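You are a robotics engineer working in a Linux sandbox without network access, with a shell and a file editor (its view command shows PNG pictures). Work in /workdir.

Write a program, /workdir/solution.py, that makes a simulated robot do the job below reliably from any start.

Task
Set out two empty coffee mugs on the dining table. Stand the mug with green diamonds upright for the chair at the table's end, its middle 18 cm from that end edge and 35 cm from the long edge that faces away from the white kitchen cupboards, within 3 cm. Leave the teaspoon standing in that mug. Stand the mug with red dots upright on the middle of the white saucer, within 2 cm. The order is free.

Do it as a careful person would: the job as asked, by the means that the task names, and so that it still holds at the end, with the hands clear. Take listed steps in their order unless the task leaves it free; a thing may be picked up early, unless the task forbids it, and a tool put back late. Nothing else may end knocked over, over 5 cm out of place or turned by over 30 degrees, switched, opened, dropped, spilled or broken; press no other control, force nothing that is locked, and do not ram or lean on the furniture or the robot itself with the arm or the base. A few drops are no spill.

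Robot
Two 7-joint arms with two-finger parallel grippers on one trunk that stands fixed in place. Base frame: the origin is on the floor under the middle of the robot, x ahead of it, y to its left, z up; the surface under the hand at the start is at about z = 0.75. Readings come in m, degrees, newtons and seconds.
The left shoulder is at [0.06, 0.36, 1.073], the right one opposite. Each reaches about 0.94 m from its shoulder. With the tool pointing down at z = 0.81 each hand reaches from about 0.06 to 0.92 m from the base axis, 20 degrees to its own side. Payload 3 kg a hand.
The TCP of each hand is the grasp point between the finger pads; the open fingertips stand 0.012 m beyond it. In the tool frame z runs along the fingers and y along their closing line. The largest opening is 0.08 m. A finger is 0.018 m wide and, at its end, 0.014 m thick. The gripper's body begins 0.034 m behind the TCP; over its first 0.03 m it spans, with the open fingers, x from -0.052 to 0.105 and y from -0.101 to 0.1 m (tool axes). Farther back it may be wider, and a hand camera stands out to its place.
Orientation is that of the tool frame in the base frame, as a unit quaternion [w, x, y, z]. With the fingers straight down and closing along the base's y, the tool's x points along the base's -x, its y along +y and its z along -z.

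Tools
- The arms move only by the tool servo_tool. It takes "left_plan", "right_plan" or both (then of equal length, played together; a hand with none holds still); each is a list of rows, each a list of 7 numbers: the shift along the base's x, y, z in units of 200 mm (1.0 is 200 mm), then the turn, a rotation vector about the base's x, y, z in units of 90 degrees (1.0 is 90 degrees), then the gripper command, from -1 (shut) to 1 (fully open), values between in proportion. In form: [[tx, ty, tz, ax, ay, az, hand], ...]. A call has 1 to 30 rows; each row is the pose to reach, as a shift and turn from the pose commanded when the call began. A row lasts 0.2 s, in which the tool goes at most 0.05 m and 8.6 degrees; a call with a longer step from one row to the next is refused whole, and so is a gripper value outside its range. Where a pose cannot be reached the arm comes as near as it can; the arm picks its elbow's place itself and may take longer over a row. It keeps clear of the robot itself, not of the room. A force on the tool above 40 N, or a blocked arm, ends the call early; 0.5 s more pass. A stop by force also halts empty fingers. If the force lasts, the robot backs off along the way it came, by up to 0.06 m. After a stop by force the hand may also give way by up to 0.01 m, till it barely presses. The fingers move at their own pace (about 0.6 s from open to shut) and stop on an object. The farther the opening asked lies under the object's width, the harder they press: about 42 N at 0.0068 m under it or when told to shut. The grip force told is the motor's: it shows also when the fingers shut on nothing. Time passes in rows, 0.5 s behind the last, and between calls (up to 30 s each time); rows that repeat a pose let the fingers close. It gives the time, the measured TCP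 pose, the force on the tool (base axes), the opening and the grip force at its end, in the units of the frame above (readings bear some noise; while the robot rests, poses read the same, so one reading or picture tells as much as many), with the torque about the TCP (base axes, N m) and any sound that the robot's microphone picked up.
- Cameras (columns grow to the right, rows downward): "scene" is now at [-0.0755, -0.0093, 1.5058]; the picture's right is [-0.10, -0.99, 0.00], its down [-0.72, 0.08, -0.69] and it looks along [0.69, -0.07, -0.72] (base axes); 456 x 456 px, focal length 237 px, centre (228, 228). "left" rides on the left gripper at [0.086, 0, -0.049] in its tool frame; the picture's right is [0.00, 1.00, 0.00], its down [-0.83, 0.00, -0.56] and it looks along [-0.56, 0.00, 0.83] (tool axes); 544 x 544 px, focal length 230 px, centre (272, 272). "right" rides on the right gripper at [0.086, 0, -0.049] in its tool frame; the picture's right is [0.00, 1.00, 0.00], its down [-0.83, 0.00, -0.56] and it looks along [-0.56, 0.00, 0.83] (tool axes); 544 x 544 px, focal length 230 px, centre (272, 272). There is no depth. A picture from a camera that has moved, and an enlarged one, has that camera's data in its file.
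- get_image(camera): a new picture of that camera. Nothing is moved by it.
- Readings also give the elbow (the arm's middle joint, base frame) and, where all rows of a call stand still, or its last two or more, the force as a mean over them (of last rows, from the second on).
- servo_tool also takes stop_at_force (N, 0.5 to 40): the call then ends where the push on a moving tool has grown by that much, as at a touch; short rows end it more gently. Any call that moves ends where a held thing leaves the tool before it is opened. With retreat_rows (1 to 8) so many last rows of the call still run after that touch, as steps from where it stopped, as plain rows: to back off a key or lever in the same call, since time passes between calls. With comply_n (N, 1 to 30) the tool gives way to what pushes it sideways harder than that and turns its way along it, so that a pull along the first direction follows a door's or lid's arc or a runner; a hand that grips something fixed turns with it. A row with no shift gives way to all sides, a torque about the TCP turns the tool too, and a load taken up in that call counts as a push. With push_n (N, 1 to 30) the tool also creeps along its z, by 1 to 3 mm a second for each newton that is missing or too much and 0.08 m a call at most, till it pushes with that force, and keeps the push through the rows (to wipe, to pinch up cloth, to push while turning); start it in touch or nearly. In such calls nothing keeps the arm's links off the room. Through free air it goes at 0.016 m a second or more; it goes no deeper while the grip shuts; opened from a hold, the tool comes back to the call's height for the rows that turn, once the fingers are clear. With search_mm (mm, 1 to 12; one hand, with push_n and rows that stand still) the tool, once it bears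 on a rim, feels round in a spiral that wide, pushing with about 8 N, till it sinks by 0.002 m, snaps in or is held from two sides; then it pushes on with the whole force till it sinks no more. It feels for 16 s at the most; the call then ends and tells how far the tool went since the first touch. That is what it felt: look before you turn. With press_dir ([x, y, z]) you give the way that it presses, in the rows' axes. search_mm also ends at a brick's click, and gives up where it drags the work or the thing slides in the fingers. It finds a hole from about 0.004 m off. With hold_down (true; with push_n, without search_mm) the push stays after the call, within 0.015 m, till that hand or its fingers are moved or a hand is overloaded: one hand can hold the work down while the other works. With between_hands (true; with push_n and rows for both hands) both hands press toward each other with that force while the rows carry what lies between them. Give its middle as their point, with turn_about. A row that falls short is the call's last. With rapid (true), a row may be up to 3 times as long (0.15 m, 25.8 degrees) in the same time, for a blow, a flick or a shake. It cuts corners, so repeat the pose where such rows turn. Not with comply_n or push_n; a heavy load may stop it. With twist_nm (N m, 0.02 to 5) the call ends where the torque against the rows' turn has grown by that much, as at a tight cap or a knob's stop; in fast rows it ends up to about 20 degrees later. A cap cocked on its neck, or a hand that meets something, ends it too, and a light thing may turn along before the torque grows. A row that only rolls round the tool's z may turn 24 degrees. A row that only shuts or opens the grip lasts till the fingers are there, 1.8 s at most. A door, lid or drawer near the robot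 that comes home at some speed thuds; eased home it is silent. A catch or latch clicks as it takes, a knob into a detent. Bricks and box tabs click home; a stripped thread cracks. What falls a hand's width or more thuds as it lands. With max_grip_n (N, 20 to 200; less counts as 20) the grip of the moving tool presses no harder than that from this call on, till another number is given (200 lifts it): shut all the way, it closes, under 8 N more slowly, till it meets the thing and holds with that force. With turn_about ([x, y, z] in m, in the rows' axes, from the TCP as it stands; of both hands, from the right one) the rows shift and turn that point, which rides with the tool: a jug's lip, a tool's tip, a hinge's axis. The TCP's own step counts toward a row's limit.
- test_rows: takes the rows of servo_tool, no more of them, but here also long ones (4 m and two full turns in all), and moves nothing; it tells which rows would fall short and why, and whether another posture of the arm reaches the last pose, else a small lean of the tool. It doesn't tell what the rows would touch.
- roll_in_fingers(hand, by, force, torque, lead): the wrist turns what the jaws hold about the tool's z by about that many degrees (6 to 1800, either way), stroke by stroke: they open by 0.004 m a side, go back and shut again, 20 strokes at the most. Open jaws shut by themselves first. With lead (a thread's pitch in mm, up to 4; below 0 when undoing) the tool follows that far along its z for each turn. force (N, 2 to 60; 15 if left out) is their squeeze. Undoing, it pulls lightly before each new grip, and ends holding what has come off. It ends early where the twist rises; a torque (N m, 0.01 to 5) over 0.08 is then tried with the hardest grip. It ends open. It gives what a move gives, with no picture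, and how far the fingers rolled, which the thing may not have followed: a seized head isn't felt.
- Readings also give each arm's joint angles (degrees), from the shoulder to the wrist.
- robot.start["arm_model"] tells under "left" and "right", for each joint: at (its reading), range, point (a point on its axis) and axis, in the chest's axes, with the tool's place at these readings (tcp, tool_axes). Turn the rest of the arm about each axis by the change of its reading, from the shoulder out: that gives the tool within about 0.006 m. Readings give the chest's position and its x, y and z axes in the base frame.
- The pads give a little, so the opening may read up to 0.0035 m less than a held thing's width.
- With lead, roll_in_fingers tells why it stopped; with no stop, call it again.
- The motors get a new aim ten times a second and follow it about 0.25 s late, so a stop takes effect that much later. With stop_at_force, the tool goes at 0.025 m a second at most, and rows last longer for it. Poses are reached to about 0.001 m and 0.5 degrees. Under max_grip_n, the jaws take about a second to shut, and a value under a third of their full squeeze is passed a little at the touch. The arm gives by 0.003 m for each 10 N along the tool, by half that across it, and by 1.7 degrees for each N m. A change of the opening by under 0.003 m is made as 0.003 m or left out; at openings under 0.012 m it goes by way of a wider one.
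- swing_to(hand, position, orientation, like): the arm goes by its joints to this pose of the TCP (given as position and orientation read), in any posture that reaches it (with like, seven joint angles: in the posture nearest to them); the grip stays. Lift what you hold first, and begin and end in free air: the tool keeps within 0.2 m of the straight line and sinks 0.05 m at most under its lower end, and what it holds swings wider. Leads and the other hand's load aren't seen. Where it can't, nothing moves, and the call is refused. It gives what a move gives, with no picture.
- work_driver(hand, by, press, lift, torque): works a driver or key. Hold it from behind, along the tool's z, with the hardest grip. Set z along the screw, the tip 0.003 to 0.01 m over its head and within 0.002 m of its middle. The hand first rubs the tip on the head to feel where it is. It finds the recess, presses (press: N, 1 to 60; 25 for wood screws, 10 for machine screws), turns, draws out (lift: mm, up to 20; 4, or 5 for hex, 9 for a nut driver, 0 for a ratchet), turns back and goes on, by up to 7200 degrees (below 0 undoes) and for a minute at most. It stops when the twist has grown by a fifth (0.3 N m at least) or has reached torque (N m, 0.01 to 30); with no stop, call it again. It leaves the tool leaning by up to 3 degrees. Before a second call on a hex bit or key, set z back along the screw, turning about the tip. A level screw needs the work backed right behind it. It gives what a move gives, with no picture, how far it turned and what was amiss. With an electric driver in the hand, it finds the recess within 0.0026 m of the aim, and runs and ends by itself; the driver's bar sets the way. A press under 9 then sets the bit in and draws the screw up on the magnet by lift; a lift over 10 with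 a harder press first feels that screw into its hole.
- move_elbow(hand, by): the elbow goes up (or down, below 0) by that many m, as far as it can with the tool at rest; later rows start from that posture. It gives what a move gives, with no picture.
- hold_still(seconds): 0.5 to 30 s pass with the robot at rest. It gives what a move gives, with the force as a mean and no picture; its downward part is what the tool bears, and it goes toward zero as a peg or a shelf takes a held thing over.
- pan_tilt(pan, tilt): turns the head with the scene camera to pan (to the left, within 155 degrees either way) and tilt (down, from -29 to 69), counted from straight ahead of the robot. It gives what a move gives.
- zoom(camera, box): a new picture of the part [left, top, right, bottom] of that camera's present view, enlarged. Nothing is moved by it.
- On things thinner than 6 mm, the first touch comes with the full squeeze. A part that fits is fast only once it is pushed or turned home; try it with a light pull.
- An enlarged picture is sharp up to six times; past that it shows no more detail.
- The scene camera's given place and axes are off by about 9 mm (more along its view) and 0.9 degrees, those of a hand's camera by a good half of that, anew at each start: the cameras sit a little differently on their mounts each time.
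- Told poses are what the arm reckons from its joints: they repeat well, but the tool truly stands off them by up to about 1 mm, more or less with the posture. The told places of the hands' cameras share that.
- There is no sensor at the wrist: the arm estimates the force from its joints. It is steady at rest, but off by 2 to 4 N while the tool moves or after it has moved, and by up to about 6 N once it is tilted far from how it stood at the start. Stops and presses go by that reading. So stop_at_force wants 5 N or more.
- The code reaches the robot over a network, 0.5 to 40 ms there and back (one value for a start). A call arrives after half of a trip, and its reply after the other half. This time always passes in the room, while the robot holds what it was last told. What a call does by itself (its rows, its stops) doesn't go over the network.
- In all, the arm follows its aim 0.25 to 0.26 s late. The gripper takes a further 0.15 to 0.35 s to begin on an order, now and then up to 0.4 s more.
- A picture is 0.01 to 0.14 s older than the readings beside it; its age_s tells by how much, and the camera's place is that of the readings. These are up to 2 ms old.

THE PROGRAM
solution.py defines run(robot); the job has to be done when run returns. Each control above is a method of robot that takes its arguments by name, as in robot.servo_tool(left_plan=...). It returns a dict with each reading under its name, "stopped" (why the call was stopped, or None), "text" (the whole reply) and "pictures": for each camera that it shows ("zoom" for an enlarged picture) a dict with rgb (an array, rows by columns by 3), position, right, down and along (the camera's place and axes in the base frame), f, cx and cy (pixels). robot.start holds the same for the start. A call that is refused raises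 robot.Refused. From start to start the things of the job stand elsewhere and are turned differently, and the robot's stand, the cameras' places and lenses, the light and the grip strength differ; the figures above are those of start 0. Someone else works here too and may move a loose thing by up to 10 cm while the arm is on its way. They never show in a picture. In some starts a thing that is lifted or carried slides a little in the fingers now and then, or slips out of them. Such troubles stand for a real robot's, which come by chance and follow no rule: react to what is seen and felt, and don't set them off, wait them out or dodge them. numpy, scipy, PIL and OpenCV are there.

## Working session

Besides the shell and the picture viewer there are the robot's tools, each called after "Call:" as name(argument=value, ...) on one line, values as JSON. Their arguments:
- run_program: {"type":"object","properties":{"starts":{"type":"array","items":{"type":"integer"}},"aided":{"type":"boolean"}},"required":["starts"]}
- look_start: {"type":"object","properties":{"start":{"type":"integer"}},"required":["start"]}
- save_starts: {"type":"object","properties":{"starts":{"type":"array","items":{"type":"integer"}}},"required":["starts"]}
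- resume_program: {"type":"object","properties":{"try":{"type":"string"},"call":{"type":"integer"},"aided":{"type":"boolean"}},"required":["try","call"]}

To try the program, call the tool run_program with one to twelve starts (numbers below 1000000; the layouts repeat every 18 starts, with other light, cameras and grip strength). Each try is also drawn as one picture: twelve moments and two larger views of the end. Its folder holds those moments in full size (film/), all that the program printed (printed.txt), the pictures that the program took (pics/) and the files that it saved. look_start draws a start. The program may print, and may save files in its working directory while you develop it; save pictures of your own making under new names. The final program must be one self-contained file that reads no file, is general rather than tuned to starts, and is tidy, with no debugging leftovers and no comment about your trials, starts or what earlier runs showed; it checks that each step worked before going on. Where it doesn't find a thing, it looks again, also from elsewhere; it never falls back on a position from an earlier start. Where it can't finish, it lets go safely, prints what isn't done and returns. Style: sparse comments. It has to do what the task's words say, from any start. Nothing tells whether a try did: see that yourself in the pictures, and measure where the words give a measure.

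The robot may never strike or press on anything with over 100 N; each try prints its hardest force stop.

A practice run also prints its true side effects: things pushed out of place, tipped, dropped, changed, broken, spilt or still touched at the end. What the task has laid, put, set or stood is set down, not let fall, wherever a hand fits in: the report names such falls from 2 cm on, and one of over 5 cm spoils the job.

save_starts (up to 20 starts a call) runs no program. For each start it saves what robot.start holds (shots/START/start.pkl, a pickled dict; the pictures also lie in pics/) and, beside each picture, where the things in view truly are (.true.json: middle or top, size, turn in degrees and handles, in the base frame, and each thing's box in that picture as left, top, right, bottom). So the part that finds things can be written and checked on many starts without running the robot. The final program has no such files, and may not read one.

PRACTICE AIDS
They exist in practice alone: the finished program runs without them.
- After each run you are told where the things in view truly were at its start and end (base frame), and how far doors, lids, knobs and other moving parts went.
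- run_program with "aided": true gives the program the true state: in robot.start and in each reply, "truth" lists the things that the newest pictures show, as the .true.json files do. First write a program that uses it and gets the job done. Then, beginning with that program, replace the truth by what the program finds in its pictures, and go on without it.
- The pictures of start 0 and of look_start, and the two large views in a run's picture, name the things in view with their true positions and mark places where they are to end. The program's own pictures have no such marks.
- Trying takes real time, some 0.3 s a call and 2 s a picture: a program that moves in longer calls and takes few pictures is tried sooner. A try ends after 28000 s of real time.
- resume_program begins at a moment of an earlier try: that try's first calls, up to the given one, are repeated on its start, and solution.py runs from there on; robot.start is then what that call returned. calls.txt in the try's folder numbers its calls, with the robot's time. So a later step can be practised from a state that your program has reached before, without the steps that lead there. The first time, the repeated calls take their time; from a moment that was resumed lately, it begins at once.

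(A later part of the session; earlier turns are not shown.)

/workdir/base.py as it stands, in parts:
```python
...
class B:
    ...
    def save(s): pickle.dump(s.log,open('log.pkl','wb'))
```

View /workdir/runs/033_start506/film.png

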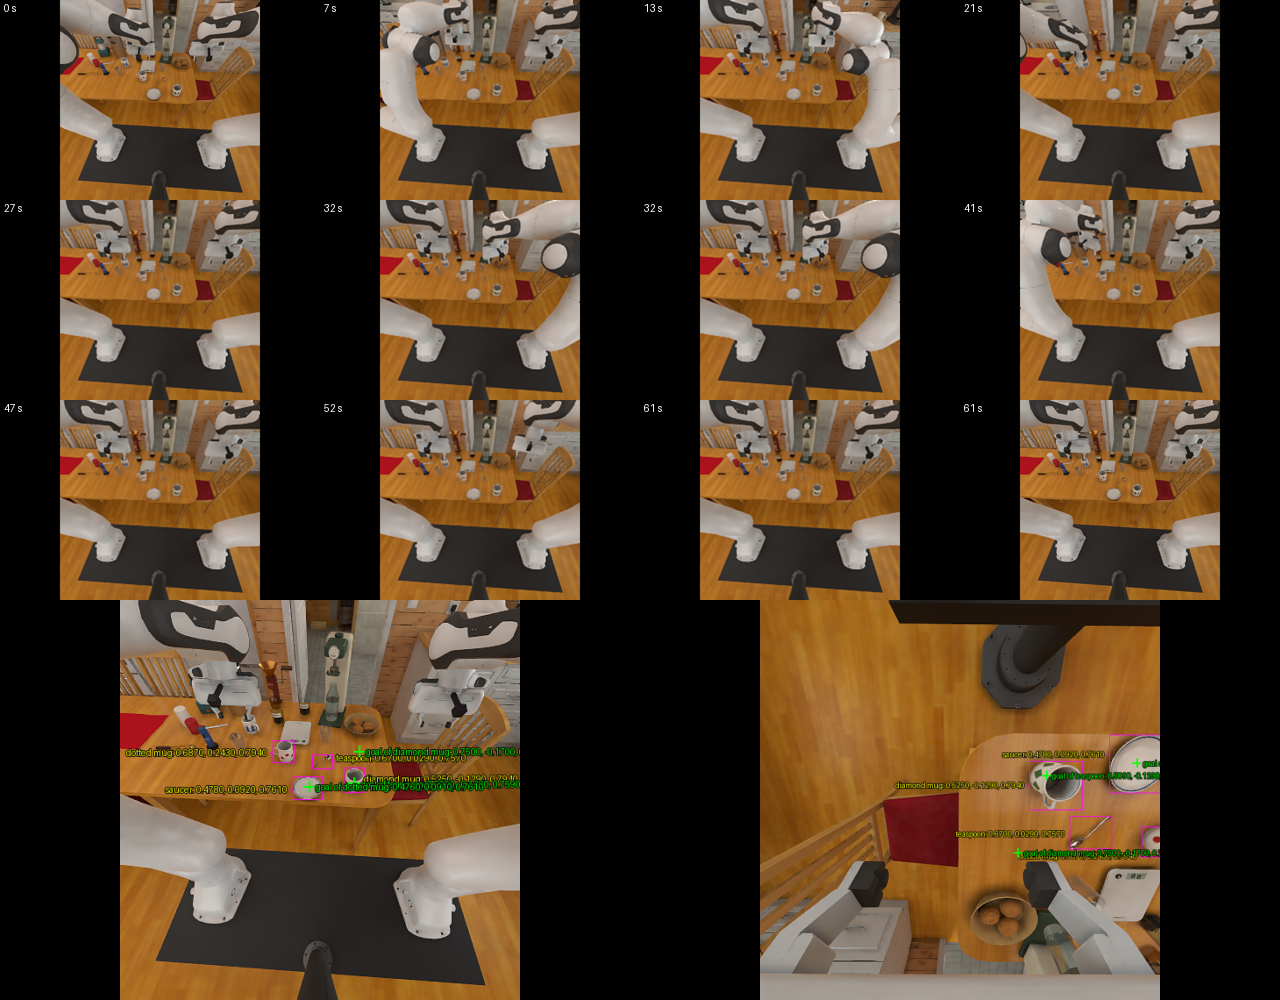

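```bash
cd /workdir && sed -n 640,1363p solution.py
```

```text
    def unwound(self, pose):
        """The same pose with its yaw in the span that this wrist can turn through."""
        middle = -66 * self.outward
        return np.r_[pose[:3], middle + wrapped(pose[3] - middle), pose[4:]]

    def servo(self, rows, **options):
        try:
            self.reply = self.robot.servo_tool(**{f"{self.side}_plan": rows}, **options)
        except self.robot.Refused as refusal:
            self.reply = {**self.reply, "stopped": str(refusal)}

    def try_move(self, *goals, step=0.04, turn=7.0, **options):
        """Moves through the goals; False if the move was stopped on the way."""
        poses = between([self.pose, *goals], step, turn)
        for part in np.array_split(poses, -(-len(poses) // 22)):
            start = self.pose
            turns = Rotation.from_matrix(tool_axes(part) @ tool_axes(start).T)
            rows = np.c_[(part[:, :3] - start[:3]) / 0.2, turns.as_rotvec(degrees=True) / 90,
                         np.full(len(part), self.grip)]
            self.servo(rows.tolist(), **options)
            self.yaw = self.pose[3]
            if self.reply["stopped"]:
                return False
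        return True

    def move(self, *goals, **options):
        if not self.try_move(*goals, **options):
            raise Setback(self.reply["stopped"])
        miss = self.pose - goals[-1]
        if np.linalg.norm(miss[:3]) > 0.008 or np.linalg.norm(miss[3:]) > 4:
            raise Setback(f"the {self.side} hand fell short of its goal")

    def feel_down(self, goal, past=0.004):
        """Sinks slowly past the goal until something bears; gives the height left to the goal."""
        self.try_move(lifted(goal, -past), step=0.0015, stop_at_force=6)
        return self.pose[2] - goal[2]

    def open_to(self, opening, **options):
        self.grip = opening / 0.04 - 1
        self.servo([[0.0] * 6 + [self.grip]], **options)

    def tidy_elbow(self):
        """Brings a stray elbow back up, with the tool where it is."""
        if abs(self.read("joint angles")[2] - self.rest[2]) > 15:
            with suppress(self.robot.Refused):
                self.reply = self.robot.swing_to(
                    hand=self.side, position=self.read("position"),
                    orientation=self.read("orientation"), like=self.rest.tolist())

    def look(self):
        picture = self.robot.get_image(camera=self.side)["pictures"][self.side]
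        return View(picture, self.pose, self.width, self.mount)

    def kinematics(self, joints):
        """Tool position and axes, Jacobian and wrist position for each row of joint angles."""
        turn, shift = np.tile(np.eye(3), (len(joints), 1, 1)), np.zeros((len(joints), 3))
        hinges, pivots = [], []
        for k in range(7):
            hinges.append(turn @ self.hinges[k])
            pivots.append(turn @ self.pivots[k] + shift)
            angles = np.radians(joints[:, k:k + 1] - self.rest[k])
            turn = Rotation.from_rotvec(hinges[k] * angles).as_matrix() @ turn
            shift = pivots[k] - turn @ self.pivots[k]
        tcp = turn @ self.first_pose[:3] + shift
        columns = [np.c_[np.cross(h, tcp - p), 0.3 * h] for h, p in zip(hinges, pivots)]
        return tcp, turn @ tool_axes(self.first_pose), np.stack(columns, -1), pivots[5]

    def strain(self, paths, room):
        """Follows paths [path, goal, 6] in the model; costs limits, haste and straight joints."""
        joints = np.tile(self.read("joint angles"), (len(paths), 1))
        paths = np.concatenate([np.tile(self.pose, (len(paths), 1, 1)), paths], 1)
        cost = np.zeros(len(paths))
        for a, b in zip(paths.swapaxes(0, 1), paths.swapaxes(0, 1)[1:]):
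            span = np.maximum(np.linalg.norm((b - a)[:, :3], axis=1) / 0.04,
                              np.linalg.norm((b - a)[:, 3:], axis=1) / 7)
            count = int(min(span.max(), 16)) + 1
            for goal in np.linspace(a, b, count + 1)[1:]:
                before, goal_axes = joints, tool_axes(goal)
                for _ in range(3):
                    tcp, axes, jacobian, wrist = self.kinematics(joints)
                    twist = Rotation.from_matrix(goal_axes @ axes.swapaxes(1, 2)).as_rotvec()
                    error = np.c_[goal[:, :3] - tcp, 0.3 * twist]
                    damped = jacobian @ jacobian.swapaxes(1, 2) + 1e-4 * np.eye(6)
                    change = jacobian.swapaxes(1, 2) @ np.linalg.solve(damped, error[..., None])
                    joints = joints + np.clip(np.degrees(change[..., 0]), -30, 30)
                margin = np.minimum(joints - self.limits[:, 0], self.limits[:, 1] - joints).min(1)
                haste = np.abs(joints - before).max(1) / np.maximum(span / count, 0.3)
                now = ((np.maximum(25 - margin, 0) / 10) ** 2 + (np.maximum(haste - 15, 0) / 8) ** 2
                       + (np.maximum(60 - joints[:, 3], 0) / 12) ** 2
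                       + (np.maximum(25 - np.abs(joints[:, 5]), 0) / 6) ** 2
                       + crowding(room.gaps_at(wrist, 0.075)))
                cost = np.maximum(cost, now)
                cost[(margin < 3) | (np.linalg.norm(error, axis=1) > 0.003)] = np.inf
        return cost


# ---------------------------------------------------------------- planning

ROOMY, TIGHTEST = 0.035, 0.008
HOVER, CARRY, BETWEEN_HANDS = 0.10, 0.035, (0.5, 0.0)
RIM_OPENING, EMPTY = 0.036, 0.0005
SPOON_LEAN, SPOON_HOVER, LEANING_HOLD = 14.0, 0.105, Hold(-0.027, 30)
LEAPS = (0.09, 0.14, 0.22, 0.6)


def box(xs, ys, zs, spacing=0.012):
    points = lattice(*[np.linspace(a, b, int((b - a) / spacing) + 2) for a, b in (xs, ys, zs)])
    return points[((points == points.min(0)) | (points == points.max(0))).any(1)]


def hand_shape(opening):
    """Points on the hand in the tool frame: fingers, body, cable box, camera and wrist."""
    finger = lattice((-0.009, 0.009), (0, 1), np.linspace(-0.034, 0.012, 6))
    finger[:, 1] = opening / 2 + finger[:, 1] * np.interp(finger[:, 2], [-0.034, 0], [0.028, 0.015])
    return np.vstack([finger, finger * [1, -1, 1],
                      box((-0.02, 0.02), (-0.103, 0.103), (-0.11, -0.034)),
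                      box((-0.053, -0.029), (-0.017, 0.017), (-0.083, -0.042)),
                      box((0.076, 0.11), (-0.013, 0.013), (-0.093, -0.05)),
                      box((-0.075, 0.075), (-0.075, 0.075), (-0.17, -0.115), 0.03)])


def crowding(gaps):
    return np.where(gaps < TIGHTEST, np.inf, ((ROOMY - gaps) / 0.01) ** 2)


class Room:
    """What is in the way, as points."""

    def __init__(self, table, clouds):
        self.table, self.tree = table, cKDTree(np.vstack(list(clouds)))

    def plus(self, cloud):
        return Room(self.table, [self.tree.data, cloud])

    def gaps_at(self, points, radius=0.0):
        gaps = self.tree.query(points, distance_upper_bound=ROOMY + radius)[0]
        return np.minimum(gaps - radius, ROOMY)

    def gaps(self, shape, poses):
        return self.gaps_at(placed(shape, np.array(poses))).min(-1)

    def crowding(self, shape, poses):
        return crowding(self.gaps(shape, poses))

    def route(self, shape, grasp, release, lowest):
        """A low way over the table round what stands on it: cost and poses."""
        across = np.cross(release[:3] - grasp[:3], raised(1))
        across = np.r_[across / (np.linalg.norm(across) + 1e-9), 0, 0, 0]
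        allowed = min(0.015, self.gaps(shape, [grasp, release]).min() - 0.002)
        options = sorted(
            (200 * max(lift - 0.04, 0) + 50 * (lift - lowest) + 8 * abs(aside) + abs(share - 0.5),
             lift, aside, share)
            for lift, aside, share in product(
                (lowest, lowest + 0.025, 0.125), np.arange(-0.2, 0.21, 0.05), (0.5, 0.2, 0.8)))
        best = np.inf, None
        for cost, lift, aside, share in options:
            via = grasp + share * (release - grasp) + aside * across
            if cost >= best[0] or self.table.inset(via) < 0.03:
                continue
            poses = [lifted(pose, lift) for pose in (grasp, via, release)]
            gaps = self.gaps(shape, between(poses, 0.025, 12))
            cost += ((ROOMY - gaps.min()) / 0.01) ** 2 / 2 + np.mean(((ROOMY - gaps) / 0.01) ** 2)
            if gaps.min() >= allowed and cost < best[0]:
                best = cost, poses
        return best


@dataclass
class Plan:
    cost: float
    arm: Arm = None
    grasp: np.ndarray = None
    release: np.ndarray = None
    shape: np.ndarray = None
    hold: Hold = None
    route: list = None
    leap: float = LEAPS[0]


def cheapest(plans, count):
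    return sorted((p for p in plans if np.isfinite(p.cost)), key=lambda p: p.cost)[:count]


def least(plans):
    return min(plans, key=lambda p: p.cost, default=Plan(np.inf))


def with_strain(plans, room, path):
    for arm in {p.arm for p in plans}:
        own = [p for p in plans if p.arm is arm]
        for plan, cost in zip(own, arm.strain(np.array([path(p) for p in own]), room)):
            plan.cost += cost + 2 * sum(
                distance(plan.grasp, tried) < 0.015 and abs(plan.grasp[3] - tried[3]) < 12
                for tried in arm.tried)
    return plans


def with_route(plans, room, lowest):
    """The best of these carrying plans, once the arm's strain and the way across are counted."""
    plans = with_strain(cheapest(plans, 600), room, lambda p: [
        lifted(p.grasp, 2 * HOVER), p.grasp, lifted(p.release, CARRY), p.release])
    best = Plan(np.inf)
    for plan in cheapest(plans, 12):
        if plan.cost >= best.cost:
            break
        cost, route = room.route(plan.shape, plan.grasp, plan.release, lowest)
        if route:
            path = [lifted(plan.grasp, 2 * HOVER), *route]
            cost += plan.arm.strain(np.array([path]), room)[0] / 3
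            best = least([best, replace(plan, cost=plan.cost + cost, route=route)])
    return best


def rim_pose(mug, bearing, yaw, pitch):
    tcp = point(mug.xy, mug.foot + MUG_H - 0.018) + (MUG_R - 0.0035) * heading(bearing)
    return np.array([*tcp, yaw, pitch, 0])


def plan_mug(arms, room, mug, goal, foot=0.0, contents=None):
    """Chooses a pinch of the rim that is clear of the handle and free at both ends."""
    hand, plans = hand_shape(RIM_OPENING), []
    turns = np.array([0, -30, 30, -60, 60, -100, 100, -150, 150])
    ends = [replace(mug, xy=goal - OFF_CENTRE * heading(mug.handle + turn)[:2], foot=foot)
            for turn in turns]
    bearings = mug.handle + np.arange(50, 311, 20)
    for bearing, side, pitch in product(bearings, (-90, 90), (0, -15, 15)):
        grasp = rim_pose(mug, bearing, bearing + side, pitch)
        if contents is not None and cKDTree(contents).query(placed(hand, grasp))[0].min() < 0.012:
            continue
        cost = room.crowding(hand, [grasp])[0] + abs(pitch) / 10
        if np.isinf(cost):
            continue
        shape = np.vstack([hand, in_tool(mug.points(), grasp)])
        releases = [rim_pose(end, bearing + t, grasp[3] + t, pitch) for end, t in zip(ends, turns)]
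        costs = cost + room.crowding(shape, releases) + np.abs(turns) / 60
        for arm in arms:
            own = arm.unwound(grasp)
            plans += [Plan(c + abs(own[3]) / 150, arm, own, r + own - grasp, shape)
                      for c, r in zip(costs, releases)]
    return with_route(plans, room, CARRY)


def free_spots(room, near, shunned):
    """A few free spots for a mug, near one place but well away from another."""
    xs, ys = np.arange(0.44, 0.86, 0.02), np.arange(-0.4, 0.4, 0.02)
    spots = lattice(xs, ys, [TABLE_Z + 0.05])
    to_near, to_shunned = (np.linalg.norm(spots[:, :2] - xy, axis=1) for xy in (near, shunned))
    merit = 8 - crowding(room.gaps_at(spots, HANDLE_R)) - 8 * to_near
    merit -= 40 * np.maximum(0.3 - to_shunned, 0)
    merit[(room.table.inset(spots) < 0.09) | (to_shunned < 0.15)] = 0
    return [xy for _, xy in peaks(merit.reshape(len(xs), -1), xs, ys, 6, 0.08)]


def plan_journey(arms, room, mug, goal, foot=0.0, contents=None):
    """Like plan_mug; where one hand cannot go all the way, the plan ends at a stop between."""
    plans = [plan_mug(arms, room, mug, goal, foot, contents)]
    if plans[0].cost > 8:
        for stop in free_spots(room, BETWEEN_HANDS, goal)[:4]:
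            first = plan_mug(arms, room, mug, stop, 0.0, contents)
            second = plan_mug(arms, room, Mug(stop, mug.handle), goal, foot)
            plans.append(replace(first, cost=first.cost + second.cost + 6))
    return least(plans)


def hanging_pose(hold, mug, yaw):
    """The tool's pose with the spoon standing in the mug, its handle leaning away from the hand."""
    pose = np.array([0, 0, 0, yaw, hold.pitch + SPOON_LEAN - 90, 0])
    tip = placed(hold.shape(np.array([[TIP, 0, 0.009]])), pose)[0]
    pose[:3] = point(mug.xy, MUG_FLOOR + 0.001) + 0.010 * heading(yaw) - tip
    return pose


def way_up(hold, grasp, release, leap=LEAPS[0]):
    """Rears the spoon up and keeps its tip close over the table till it is this near to the mug."""
    poses = [grasp + [0, 0, 0.015 + (TIP - hold.along) * np.sin(np.radians(angle)), 0, -angle, 0]
             for angle in np.linspace(0, 90 - SPOON_LEAN, 4)[1:]]
    hover = lifted(release, SPOON_HOVER)
    top = hover + leap / max(distance(grasp, hover), leap) * (poses[-1] - hover)
    return [*poses, *(lifted(top, pose[2] - top[2]) for pose in (poses[-1], hover)), hover]


def spoon_path(plan):
    return [lifted(plan.grasp, 2 * HOVER), plan.grasp,
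            *way_up(plan.hold, plan.grasp, plan.release, plan.leap), plan.release]


def brink(table, spoon):
    """The cost of lifting the spoon where it could bounce off the table."""
    return 25 * max(0.2 - table.inset(spoon.xy), 0)


def spoon_pinches(arms, room, spoon, holds):
    """The best of these holds for hands coming down on the lying spoon; each has a cost."""
    plans = []
    for hold, cost in holds:
        grasp, held, hand = hold.pose(spoon), hold.shape(spoon_outline(0)), hand_shape(hold.opening)
        cost += room.crowding(hand, [grasp])[0]
        if hold.skew:
            swing = [grasp - [0, 0, 0, hold.skew * share, 0, 0] for share in (0, 1 / 3, 2 / 3)]
            cost += room.crowding(held, swing).max() / 2
        plans += [Plan(cost, arm, arm.unwound(grasp), shape=np.vstack([hand, held]), hold=hold)
                  for arm in arms]
    plans = with_strain(cheapest(plans, 500), room, lambda p: [lifted(p.grasp, 2 * HOVER), p.grasp])
    return cheapest(plans, 16)


def plan_spoon_into(arms, room, spoon, mug):
    """Chooses a leaning pinch of the handle, from which the wrist can stand the spoon up."""
    with_mug, plans = room.plus(mug.points()), []
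    holds = [(replace(LEANING_HOLD, pitch=pitch), abs(pitch - 30) / 5 + brink(room.table, spoon))
             for pitch in (30, 35, 24, 18)]
    for pinch in spoon_pinches(arms, with_mug, spoon, holds):
        releases = [pinch.arm.unwound(hanging_pose(pinch.hold, mug, yaw))
                    for yaw in range(0, 360, 20)]
        plans += [replace(pinch, cost=pinch.cost + cost + abs(pinch.grasp[3] - release[3]) / 120,
< truncated lines 317-396 >
...ses a press and a slide for a spoon that is too hemmed in to be pinched."""
    hand, slides, plans = hand_shape(0.0), open_slides(room, spoon), []
    for along, pitch, skew in product(
            (BOWL, 0.016, -0.02, -0.05), (0, -22, 22, 35), range(0, 360, 15)):
        press = Press(along, pitch, skew)
        pose = press.pose(spoon)
        for cost, shift in slides if room.gaps(hand, [pose])[0] >= TIGHTEST else []:
            cost += room.crowding(hand, np.linspace(pose, pose + shift, 8)).max()
            cost += abs(pitch) / 10 + 3 * (along < NECK)
            plans += [Plan(cost, arm, arm.unwound(pose), arm.unwound(pose) + shift, hold=press)
                      for arm in arms]
    return least(with_strain(cheapest(plans, 800), room, lambda p: [
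        lifted(p.grasp, 2 * HOVER), p.grasp, p.release]))


# ---------------------------------------------------------------- the job

VIEWPOINTS = {"left": np.array([[0.66, 0.38, 1.05, -50, 5, 0], [0.68, 0.22, 1.08, 0, 25, 0],
                                [0.50, 0.33, 1.12, 0, 15, 0]]),
              "right": np.array([[0.68, -0.30, 1.05, 50, 5, 0], [0.68, -0.12, 1.08, 0, 25, 0],
                                 [0.50, -0.35, 1.12, 0, 15, 0]])}
VIEW_SHIFTS = np.array([[0, 0, 0, 0, 0, 0], [-0.08, -0.04, -0.03, -25, -12, 0],
                        [0.04, -0.08, 0.0, 20, 8, 0]])
CLEAR_Z, MOST_STEPS = 1.0, 30
GENTLE, FIRM = 20, 200
AIMS = {"dotted": "the dotted mug on the saucer", "diamond": "the diamond mug at its place",
        "spoon": "the teaspoon in the diamond mug"}


@dataclass
class Scene:
    table: Table
    saucer: np.ndarray
    dotted: Mug
    diamond: Mug
    spoon: Spoon = None
    contents: np.ndarray = None
    clutter: np.ndarray = None

    @property
    def goal(self):
        return self.table.spot(FROM_SIDE, FROM_END)

    def room(self, *without):
        clouds = {"clutter": self.clutter, "saucer": saucer_points(self.saucer),
                  "dotted": self.dotted.points(), "diamond": self.diamond.points(),
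                  "spoon": self.spoon and self.spoon.points(), "contents": self.contents}
        return Room(self.table, [cloud for name, cloud in clouds.items()
                                 if name not in without and cloud is not None])

    def undone(self, corrections):
        """The margin kept for errors of measurement shrinks once a mug has been corrected."""
        slack = 0.002 * min(corrections, 2)
        checks = {"dotted": self.dotted.miss(self.saucer) < 0.016 + slack,
                  "diamond": self.diamond.miss(self.goal) < 0.018 + slack,
                  "spoon": self.contents is not None}
        return [name for name, done in checks.items() if not done]


class Job:
    def __init__(self, robot):
        self.arms = [Arm(robot, "left"), Arm(robot, "right")]
        self.table, self.undone = None, list(AIMS)
        self.steps_taken = self.corrections = 0

    def park(self):
        for arm in self.arms:
            home, pose = VIEWPOINTS[arm.side][-1], arm.pose
            if pose[2] < CLEAR_Z:
                arm.try_move(lifted(pose, CLEAR_Z - pose[2]), step=0.025)
            if arm.pose[2] > CLEAR_Z - 0.05 and distance(pose, home) > 0.01:
                arm.grip = 1.0
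                arm.try_move(home)
            if distance(arm.pose, home) < 0.01:
                arm.tidy_elbow()

    def make_way(self, busy):
        for arm in self.arms:
            if arm is not busy:
                arm.try_move(VIEWPOINTS[arm.side][-1] + [-0.05, 0.2 * arm.outward, 0.03, 0, 0, 0])

    def gather_views(self, shift):
        views = []
        for arm in self.arms:
            own, arm.grip = [], 1.0
            for pose in VIEWPOINTS[arm.side] + shift * [1, arm.outward, 1, arm.outward, 1, 1]:
                arm.try_move(pose)
                own.append(arm.look())
            if shift.any():
                arm.try_move(VIEWPOINTS[arm.side][-1])
            if not arm.mount.any():
                arm.mount = camera_mount(own)
            views += [v.remount(arm.mount) for v in own]
        return views

    def survey(self, views):
        space, saucer = standing_space(views), find_saucer(views)
        if saucer is None:
            raise Impasse("the saucer was not found")
        dotted, diamond = (find_mug(views, space, saucer, colour) for colour in ("red", "green"))
        if not (dotted and diamond):
            raise Impasse("a mug was not found standing")
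        self.table = self.table or find_table(views, [saucer, dotted.xy, diamond.xy])
        if not self.table:
            raise Impasse("the table's edges were not found")
        scene = Scene(self.table, saucer, dotted, diamond, find_spoon(views, self.table))
        if not scene.spoon:
            scene.contents = find_standing_spoon(views, diamond)
        scene.clutter = find_clutter(views, space, scene.room().tree.data)
        return scene

    def options(self, scene):
        """Ways to go on, the simpler ones first: each is its whole cost, a plan and its action."""
        if "dotted" in self.undone:
            room = scene.room("dotted", "saucer")
            plan = plan_journey(self.arms, room, scene.dotted, scene.saucer, SAUCER_FLOOR)
            yield plan.cost + self.corrections ** 2, plan, self.move_dotted
        placing = None
        if "diamond" in self.undone:
            room = scene.room("diamond", "contents")
            placing = plan_journey(self.arms, room, scene.diamond, scene.goal, 0.0, scene.contents)
            yield placing.cost + (100 if scene.spoon else 0), placing, self.move_diamond
        if scene.spoon:
            yield from self.spoon_options(scene, placing)

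    def spoon_options(self, scene, placing):
        """The spoon goes in as it lies or is first laid aside; the mug may have to make room."""
        arms, spoon, mug = self.arms, scene.spoon, scene.diamond
        room = scene.room("spoon", "diamond")
        final, detour = replace(mug, xy=scene.goal) if placing else mug, 2 + self.steps_taken / 2

        def after_placing(extra, plan, action):
            if placing:
                return placing.cost + plan.cost + extra, placing, self.move_diamond
            return plan.cost + extra, plan, action

        def aside(mug_at):
            with_mug = room.plus(replace(mug, xy=mug_at).points())
            plan = plan_spoon_aside(arms, with_mug, spoon, places)
            if np.isinf(plan.cost):
                plan = plan_spoon_slide(arms, with_mug, spoon)
                plan.cost += 2 * detour + 10
            return plan
        yield after_placing(0, plan_spoon_into(arms, room, spoon, final), self.stand_spoon)
        places = open_places(arms, room, spoon, final)
        yield after_placing(detour, aside(final.xy), self.free_spoon)
        if placing:
            plan, later = aside(mug.xy), plan_journey(arms, room, mug, scene.goal).cost
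            yield plan.cost + later + detour + 0.5, plan, self.free_spoon
        for spot in free_spots(scene.room("diamond"), mug.xy, spoon.xy):
            plan = plan_mug(arms, scene.room("diamond"), mug, spot)
            cost = plan.cost + plan_mug(arms, room, replace(mug, xy=spot), scene.goal).cost
            if cost < 10:
                yield cost + aside(spot).cost + 3 * detour, plan, self.move_diamond

    def choose(self, scene):
        best = np.inf, None, None
        for option in self.options(scene):
            best = min(best, option, key=lambda o: o[0])
            if best[0] < 5:
                break
        if np.isinf(best[0]):
            raise Impasse("no free way was found" if scene.spoon else "the teaspoon was not found")
        return best

    def next_step(self):
        """Surveys the table, from more sides if need be, and picks a step; None when done."""
        views, step, reason = [], None, None
        for shift in VIEW_SHIFTS:
            views += self.gather_views(shift)
            try:
                scene = self.survey(views)
                self.undone = scene.undone(self.corrections)
                if not self.undone:
                    return None
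                cost, plan, action = self.choose(scene)
                step = scene, plan, action
                if cost < 8 or shift.any():
                    break
            except Impasse as impasse:
                reason = impasse
        if step is None:
            raise reason
        return step

    def pick(self, plan, opening, heights, sighted):
        """Comes down on a thing, correcting by a new picture before each stage."""
        arm, grasp = plan.arm, plan.grasp
        arm.grip = opening / 0.04 - 1
        arm.move(lifted(grasp, 2 * HOVER), lifted(grasp, HOVER))
        for height in heights:
            grasp = sighted(arm.look(), grasp)
            if distance(grasp, plan.grasp) > 0.016 or abs(grasp[3] - plan.grasp[3]) > 8:
                raise Setback("the thing has moved")
            low = lifted(grasp, height)
            arm.move(lifted(low, 0.035), low, step=0.01, stop_at_force=8)
        return grasp

    @contextmanager
    def holding(self, arm, grasp, opening, squeeze=FIRM):
        """Shuts the hand. After a setback, what it still holds goes back to where it was."""
        arm.open_to(0.0, max_grip_n=squeeze)
        trail = [lifted(grasp, 0.015)]

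        def carry(goal, **options):
            if not EMPTY < arm.width < opening - 0.015:
                raise Setback("the fingers do not hold what they should")
            arm.move(goal, **{"step": 0.02, "turn": 6.0, **options})
            trail.append(goal)
        try:
            carry(trail[0], step=0.005)
            yield carry
        except Setback:
            if arm.width > EMPTY and arm.pose[2] > grasp[2] + 0.005:
                arm.try_move(*trail[::-1], step=0.02, turn=6.0)
                arm.feel_down(np.r_[arm.pose[:2], grasp[2], arm.pose[3:]])
            raise
        finally:
            arm.open_to(opening)

    def move_mug(self, plan, mug, saucer=None):
        arm, release = plan.arm, plan.release

        def sighted(view, _):
            xy, support = fit_mug([view], mug.xy, mug.foot)
            if support < 0.3:
                raise Setback("the mug is not where it was seen")
            return plan.grasp + np.r_[xy - mug.xy, 0, 0, 0, 0]
        grasp = self.pick(plan, RIM_OPENING, (0.042, 0.0), sighted)
        with self.holding(arm, grasp, RIM_OPENING) as carry:
            for pose in [np.r_[grasp[:2], plan.route[0][2:]], *plan.route[1:]]:
                carry(pose)
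            if saucer is not None:
                held = placed(in_tool(mug.points(), plan.grasp), arm.pose)
                xy, support = fit_saucer([arm.look().hide(held)], saucer)
                if support < 0.4 or distance(xy, saucer) > 0.014:
                    raise Setback("the saucer is not where it was seen")
                release = release + np.r_[xy - saucer, 0, 0, 0, 0]
            carry(lifted(release, 0.022), step=0.01, stop_at_force=8)
            arm.feel_down(release)
        if distance(release, mug.xy) < MUG_R + 0.025:
            self.corrections += 1

    def move_dotted(self, plan, scene):
        onto_saucer = distance(plan.release, scene.saucer) < SAUCER_R
        self.move_mug(plan, scene.dotted, scene.saucer if onto_saucer else None)

    def move_diamond(self, plan, scene):
        self.move_mug(plan, scene.diamond)

    def pick_spoon(self, plan, spoon):
        def sighted(view, grasp):
            hidden = np.isnan(view.sample(view.light, spoon.points()))
            bowl = spoon_outline(0)[:, 0] > NECK
            if hidden[bowl].mean() > 0.25 or hidden[~bowl].mean() > 0.65:
                return grasp
            seen, support = fit_spoon(view, spoon)
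            if support < 0.3:
                raise Setback("the spoon is not where it was seen")
            pose = plan.hold.pose(seen)
            pose[3] = grasp[3] + wrapped(pose[3] - grasp[3])
            return pose
        grasp = self.pick(plan, plan.hold.opening, (0.03, 0.012), sighted)
        if plan.arm.feel_down(grasp, -0.0008) > 0.003:
            raise Setback("the fingertips met something above the table")
        return grasp

    def lay_spoon_aside(self, plan, scene):
        grasp = self.pick_spoon(plan, scene.spoon)
        squeeze = GENTLE if plan.hold.along > NECK else FIRM  # a hard squeeze can fling the bowl
        with self.holding(plan.arm, grasp, plan.hold.opening, squeeze) as carry:
            for pose in [np.r_[grasp[:2], plan.route[0][2], grasp[3:]], *plan.route[1:]]:
                carry(pose)
            carry(lifted(plan.release, 0.012), step=0.01)
            plan.arm.feel_down(plan.release, -0.001)

    def slide_spoon(self, plan, scene):
        start = self.pick_spoon(plan, scene.spoon)
        plan.arm.move(*[start] * 6, start + plan.release - plan.grasp, step=0.006,
                      push_n=6, press_dir=[0, 0, -1])

    def free_spoon(self, plan, scene):
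        action = self.slide_spoon if isinstance(plan.hold, Press) else self.lay_spoon_aside
        action(plan, scene)

    def stand_spoon(self, plan, scene):
        arm, mug, grasp = plan.arm, scene.diamond, self.pick_spoon(plan, scene.spoon)
        with self.holding(arm, grasp, 0.026) as carry:
            for pose in way_up(plan.hold, grasp, plan.release, plan.leap):
                carry(pose)
            view = arm.look()
            hold, support = fit_hold(view, plan.hold)
            if support < 0.6 or arm.width < 0.0028:
                raise Setback("the spoon has turned in the fingers")
            view.hide(placed(hold.shape(spoon_outline(0.002)), arm.pose))
            xy, support = fit_mug([view], mug.xy)
            if support < 0.3 or distance(xy, mug.xy) > 0.014:
                raise Setback("the mug is not where it was seen")
            release = hanging_pose(hold, replace(mug, xy=xy), plan.release[3])
            carry(lifted(release, SPOON_HOVER))
            carry(lifted(release, 0.015), step=0.01, stop_at_force=8)
            arm.feel_down(release, 0.0)
        back = arm.pose - np.r_[0.06 * tool_axes(arm.pose)[:, 2], 0, 0, 0]
        arm.move(back, step=0.008)

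    def work(self):
        while True:
            self.park()
            step = self.next_step()
            if step is None or self.steps_taken == MOST_STEPS:
                return
            self.steps_taken += 1
            scene, plan, action = step
            self.make_way(plan.arm)
            plan.arm.tried.append(plan.grasp)
            try:
                action(plan, scene)
            except Setback as setback:
                print("Looking again:", setback)


def run(robot):
    job = Job(robot)
    try:
        job.work()
    except Impasse as impasse:
        print("Giving up:", impasse)
    job.park()
    print("Not done: " + "; ".join(AIMS[name] for name in job.undone) if job.undone else "Done.")
```

```bash
cd /workdir && cat runs/033_start506/pics/004_left.json; ls; ls runs | wc -l; ls shots | wc -l; python - <<'E'
from PIL import Image
import glob
fs=sorted(glob.glob('runs/033_start506/pics/0*_[lr]*.png'))[2:8]
im=Image.new('RGB',(544*3,544*2))
for i,f in enumerate(fs): im.paste(Image.open(f),(544*(i%3),544*(i//3)))
im.save('/tmp/m506.png')
E
```

```text
{"position": [0.6093, 0.4426, 1.1072], "right": [0.7716, 0.6361, 0.0022], "down": [0.5558, -0.676, 0.4839], "along": [0.3093, -0.3722, -0.8751], "f": 230.4, "cx": 272.0, "cy": 272.0, "age_s": 0.037}base.py
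build.sh
data.py
debug_tail.py
dump.py
ev.sh
lv.py
mont.py
pics
runs
see.py
shots
solution.py
src
start0
t_all.py
t_bowl.py
t_br.py
t_cl.py
t_ed2.py
t_edge.py
t_end.py
t_first.py
t_flat.py
t_gap.py
t_gaps.py
t_h.py
t_h2.py
t_hb.py
t_hb2.py
t_hold.py
t_into.py
t_m2.py
t_map.py
t_mask.py
t_mk.py
t_one.py
t_opt.py
t_ov.py
t_plan.py
t_rm.py
t_rs.py
t_rs2.py
t_rs3.py
t_sau.py
t_scenes.py
t_see.py
t_slip.py
t_sp.py
t_sp2.py
t_sp3.py
t_st.py
t_tab.py
t_two.py
t_w.py
t_w2.py
138
18
```

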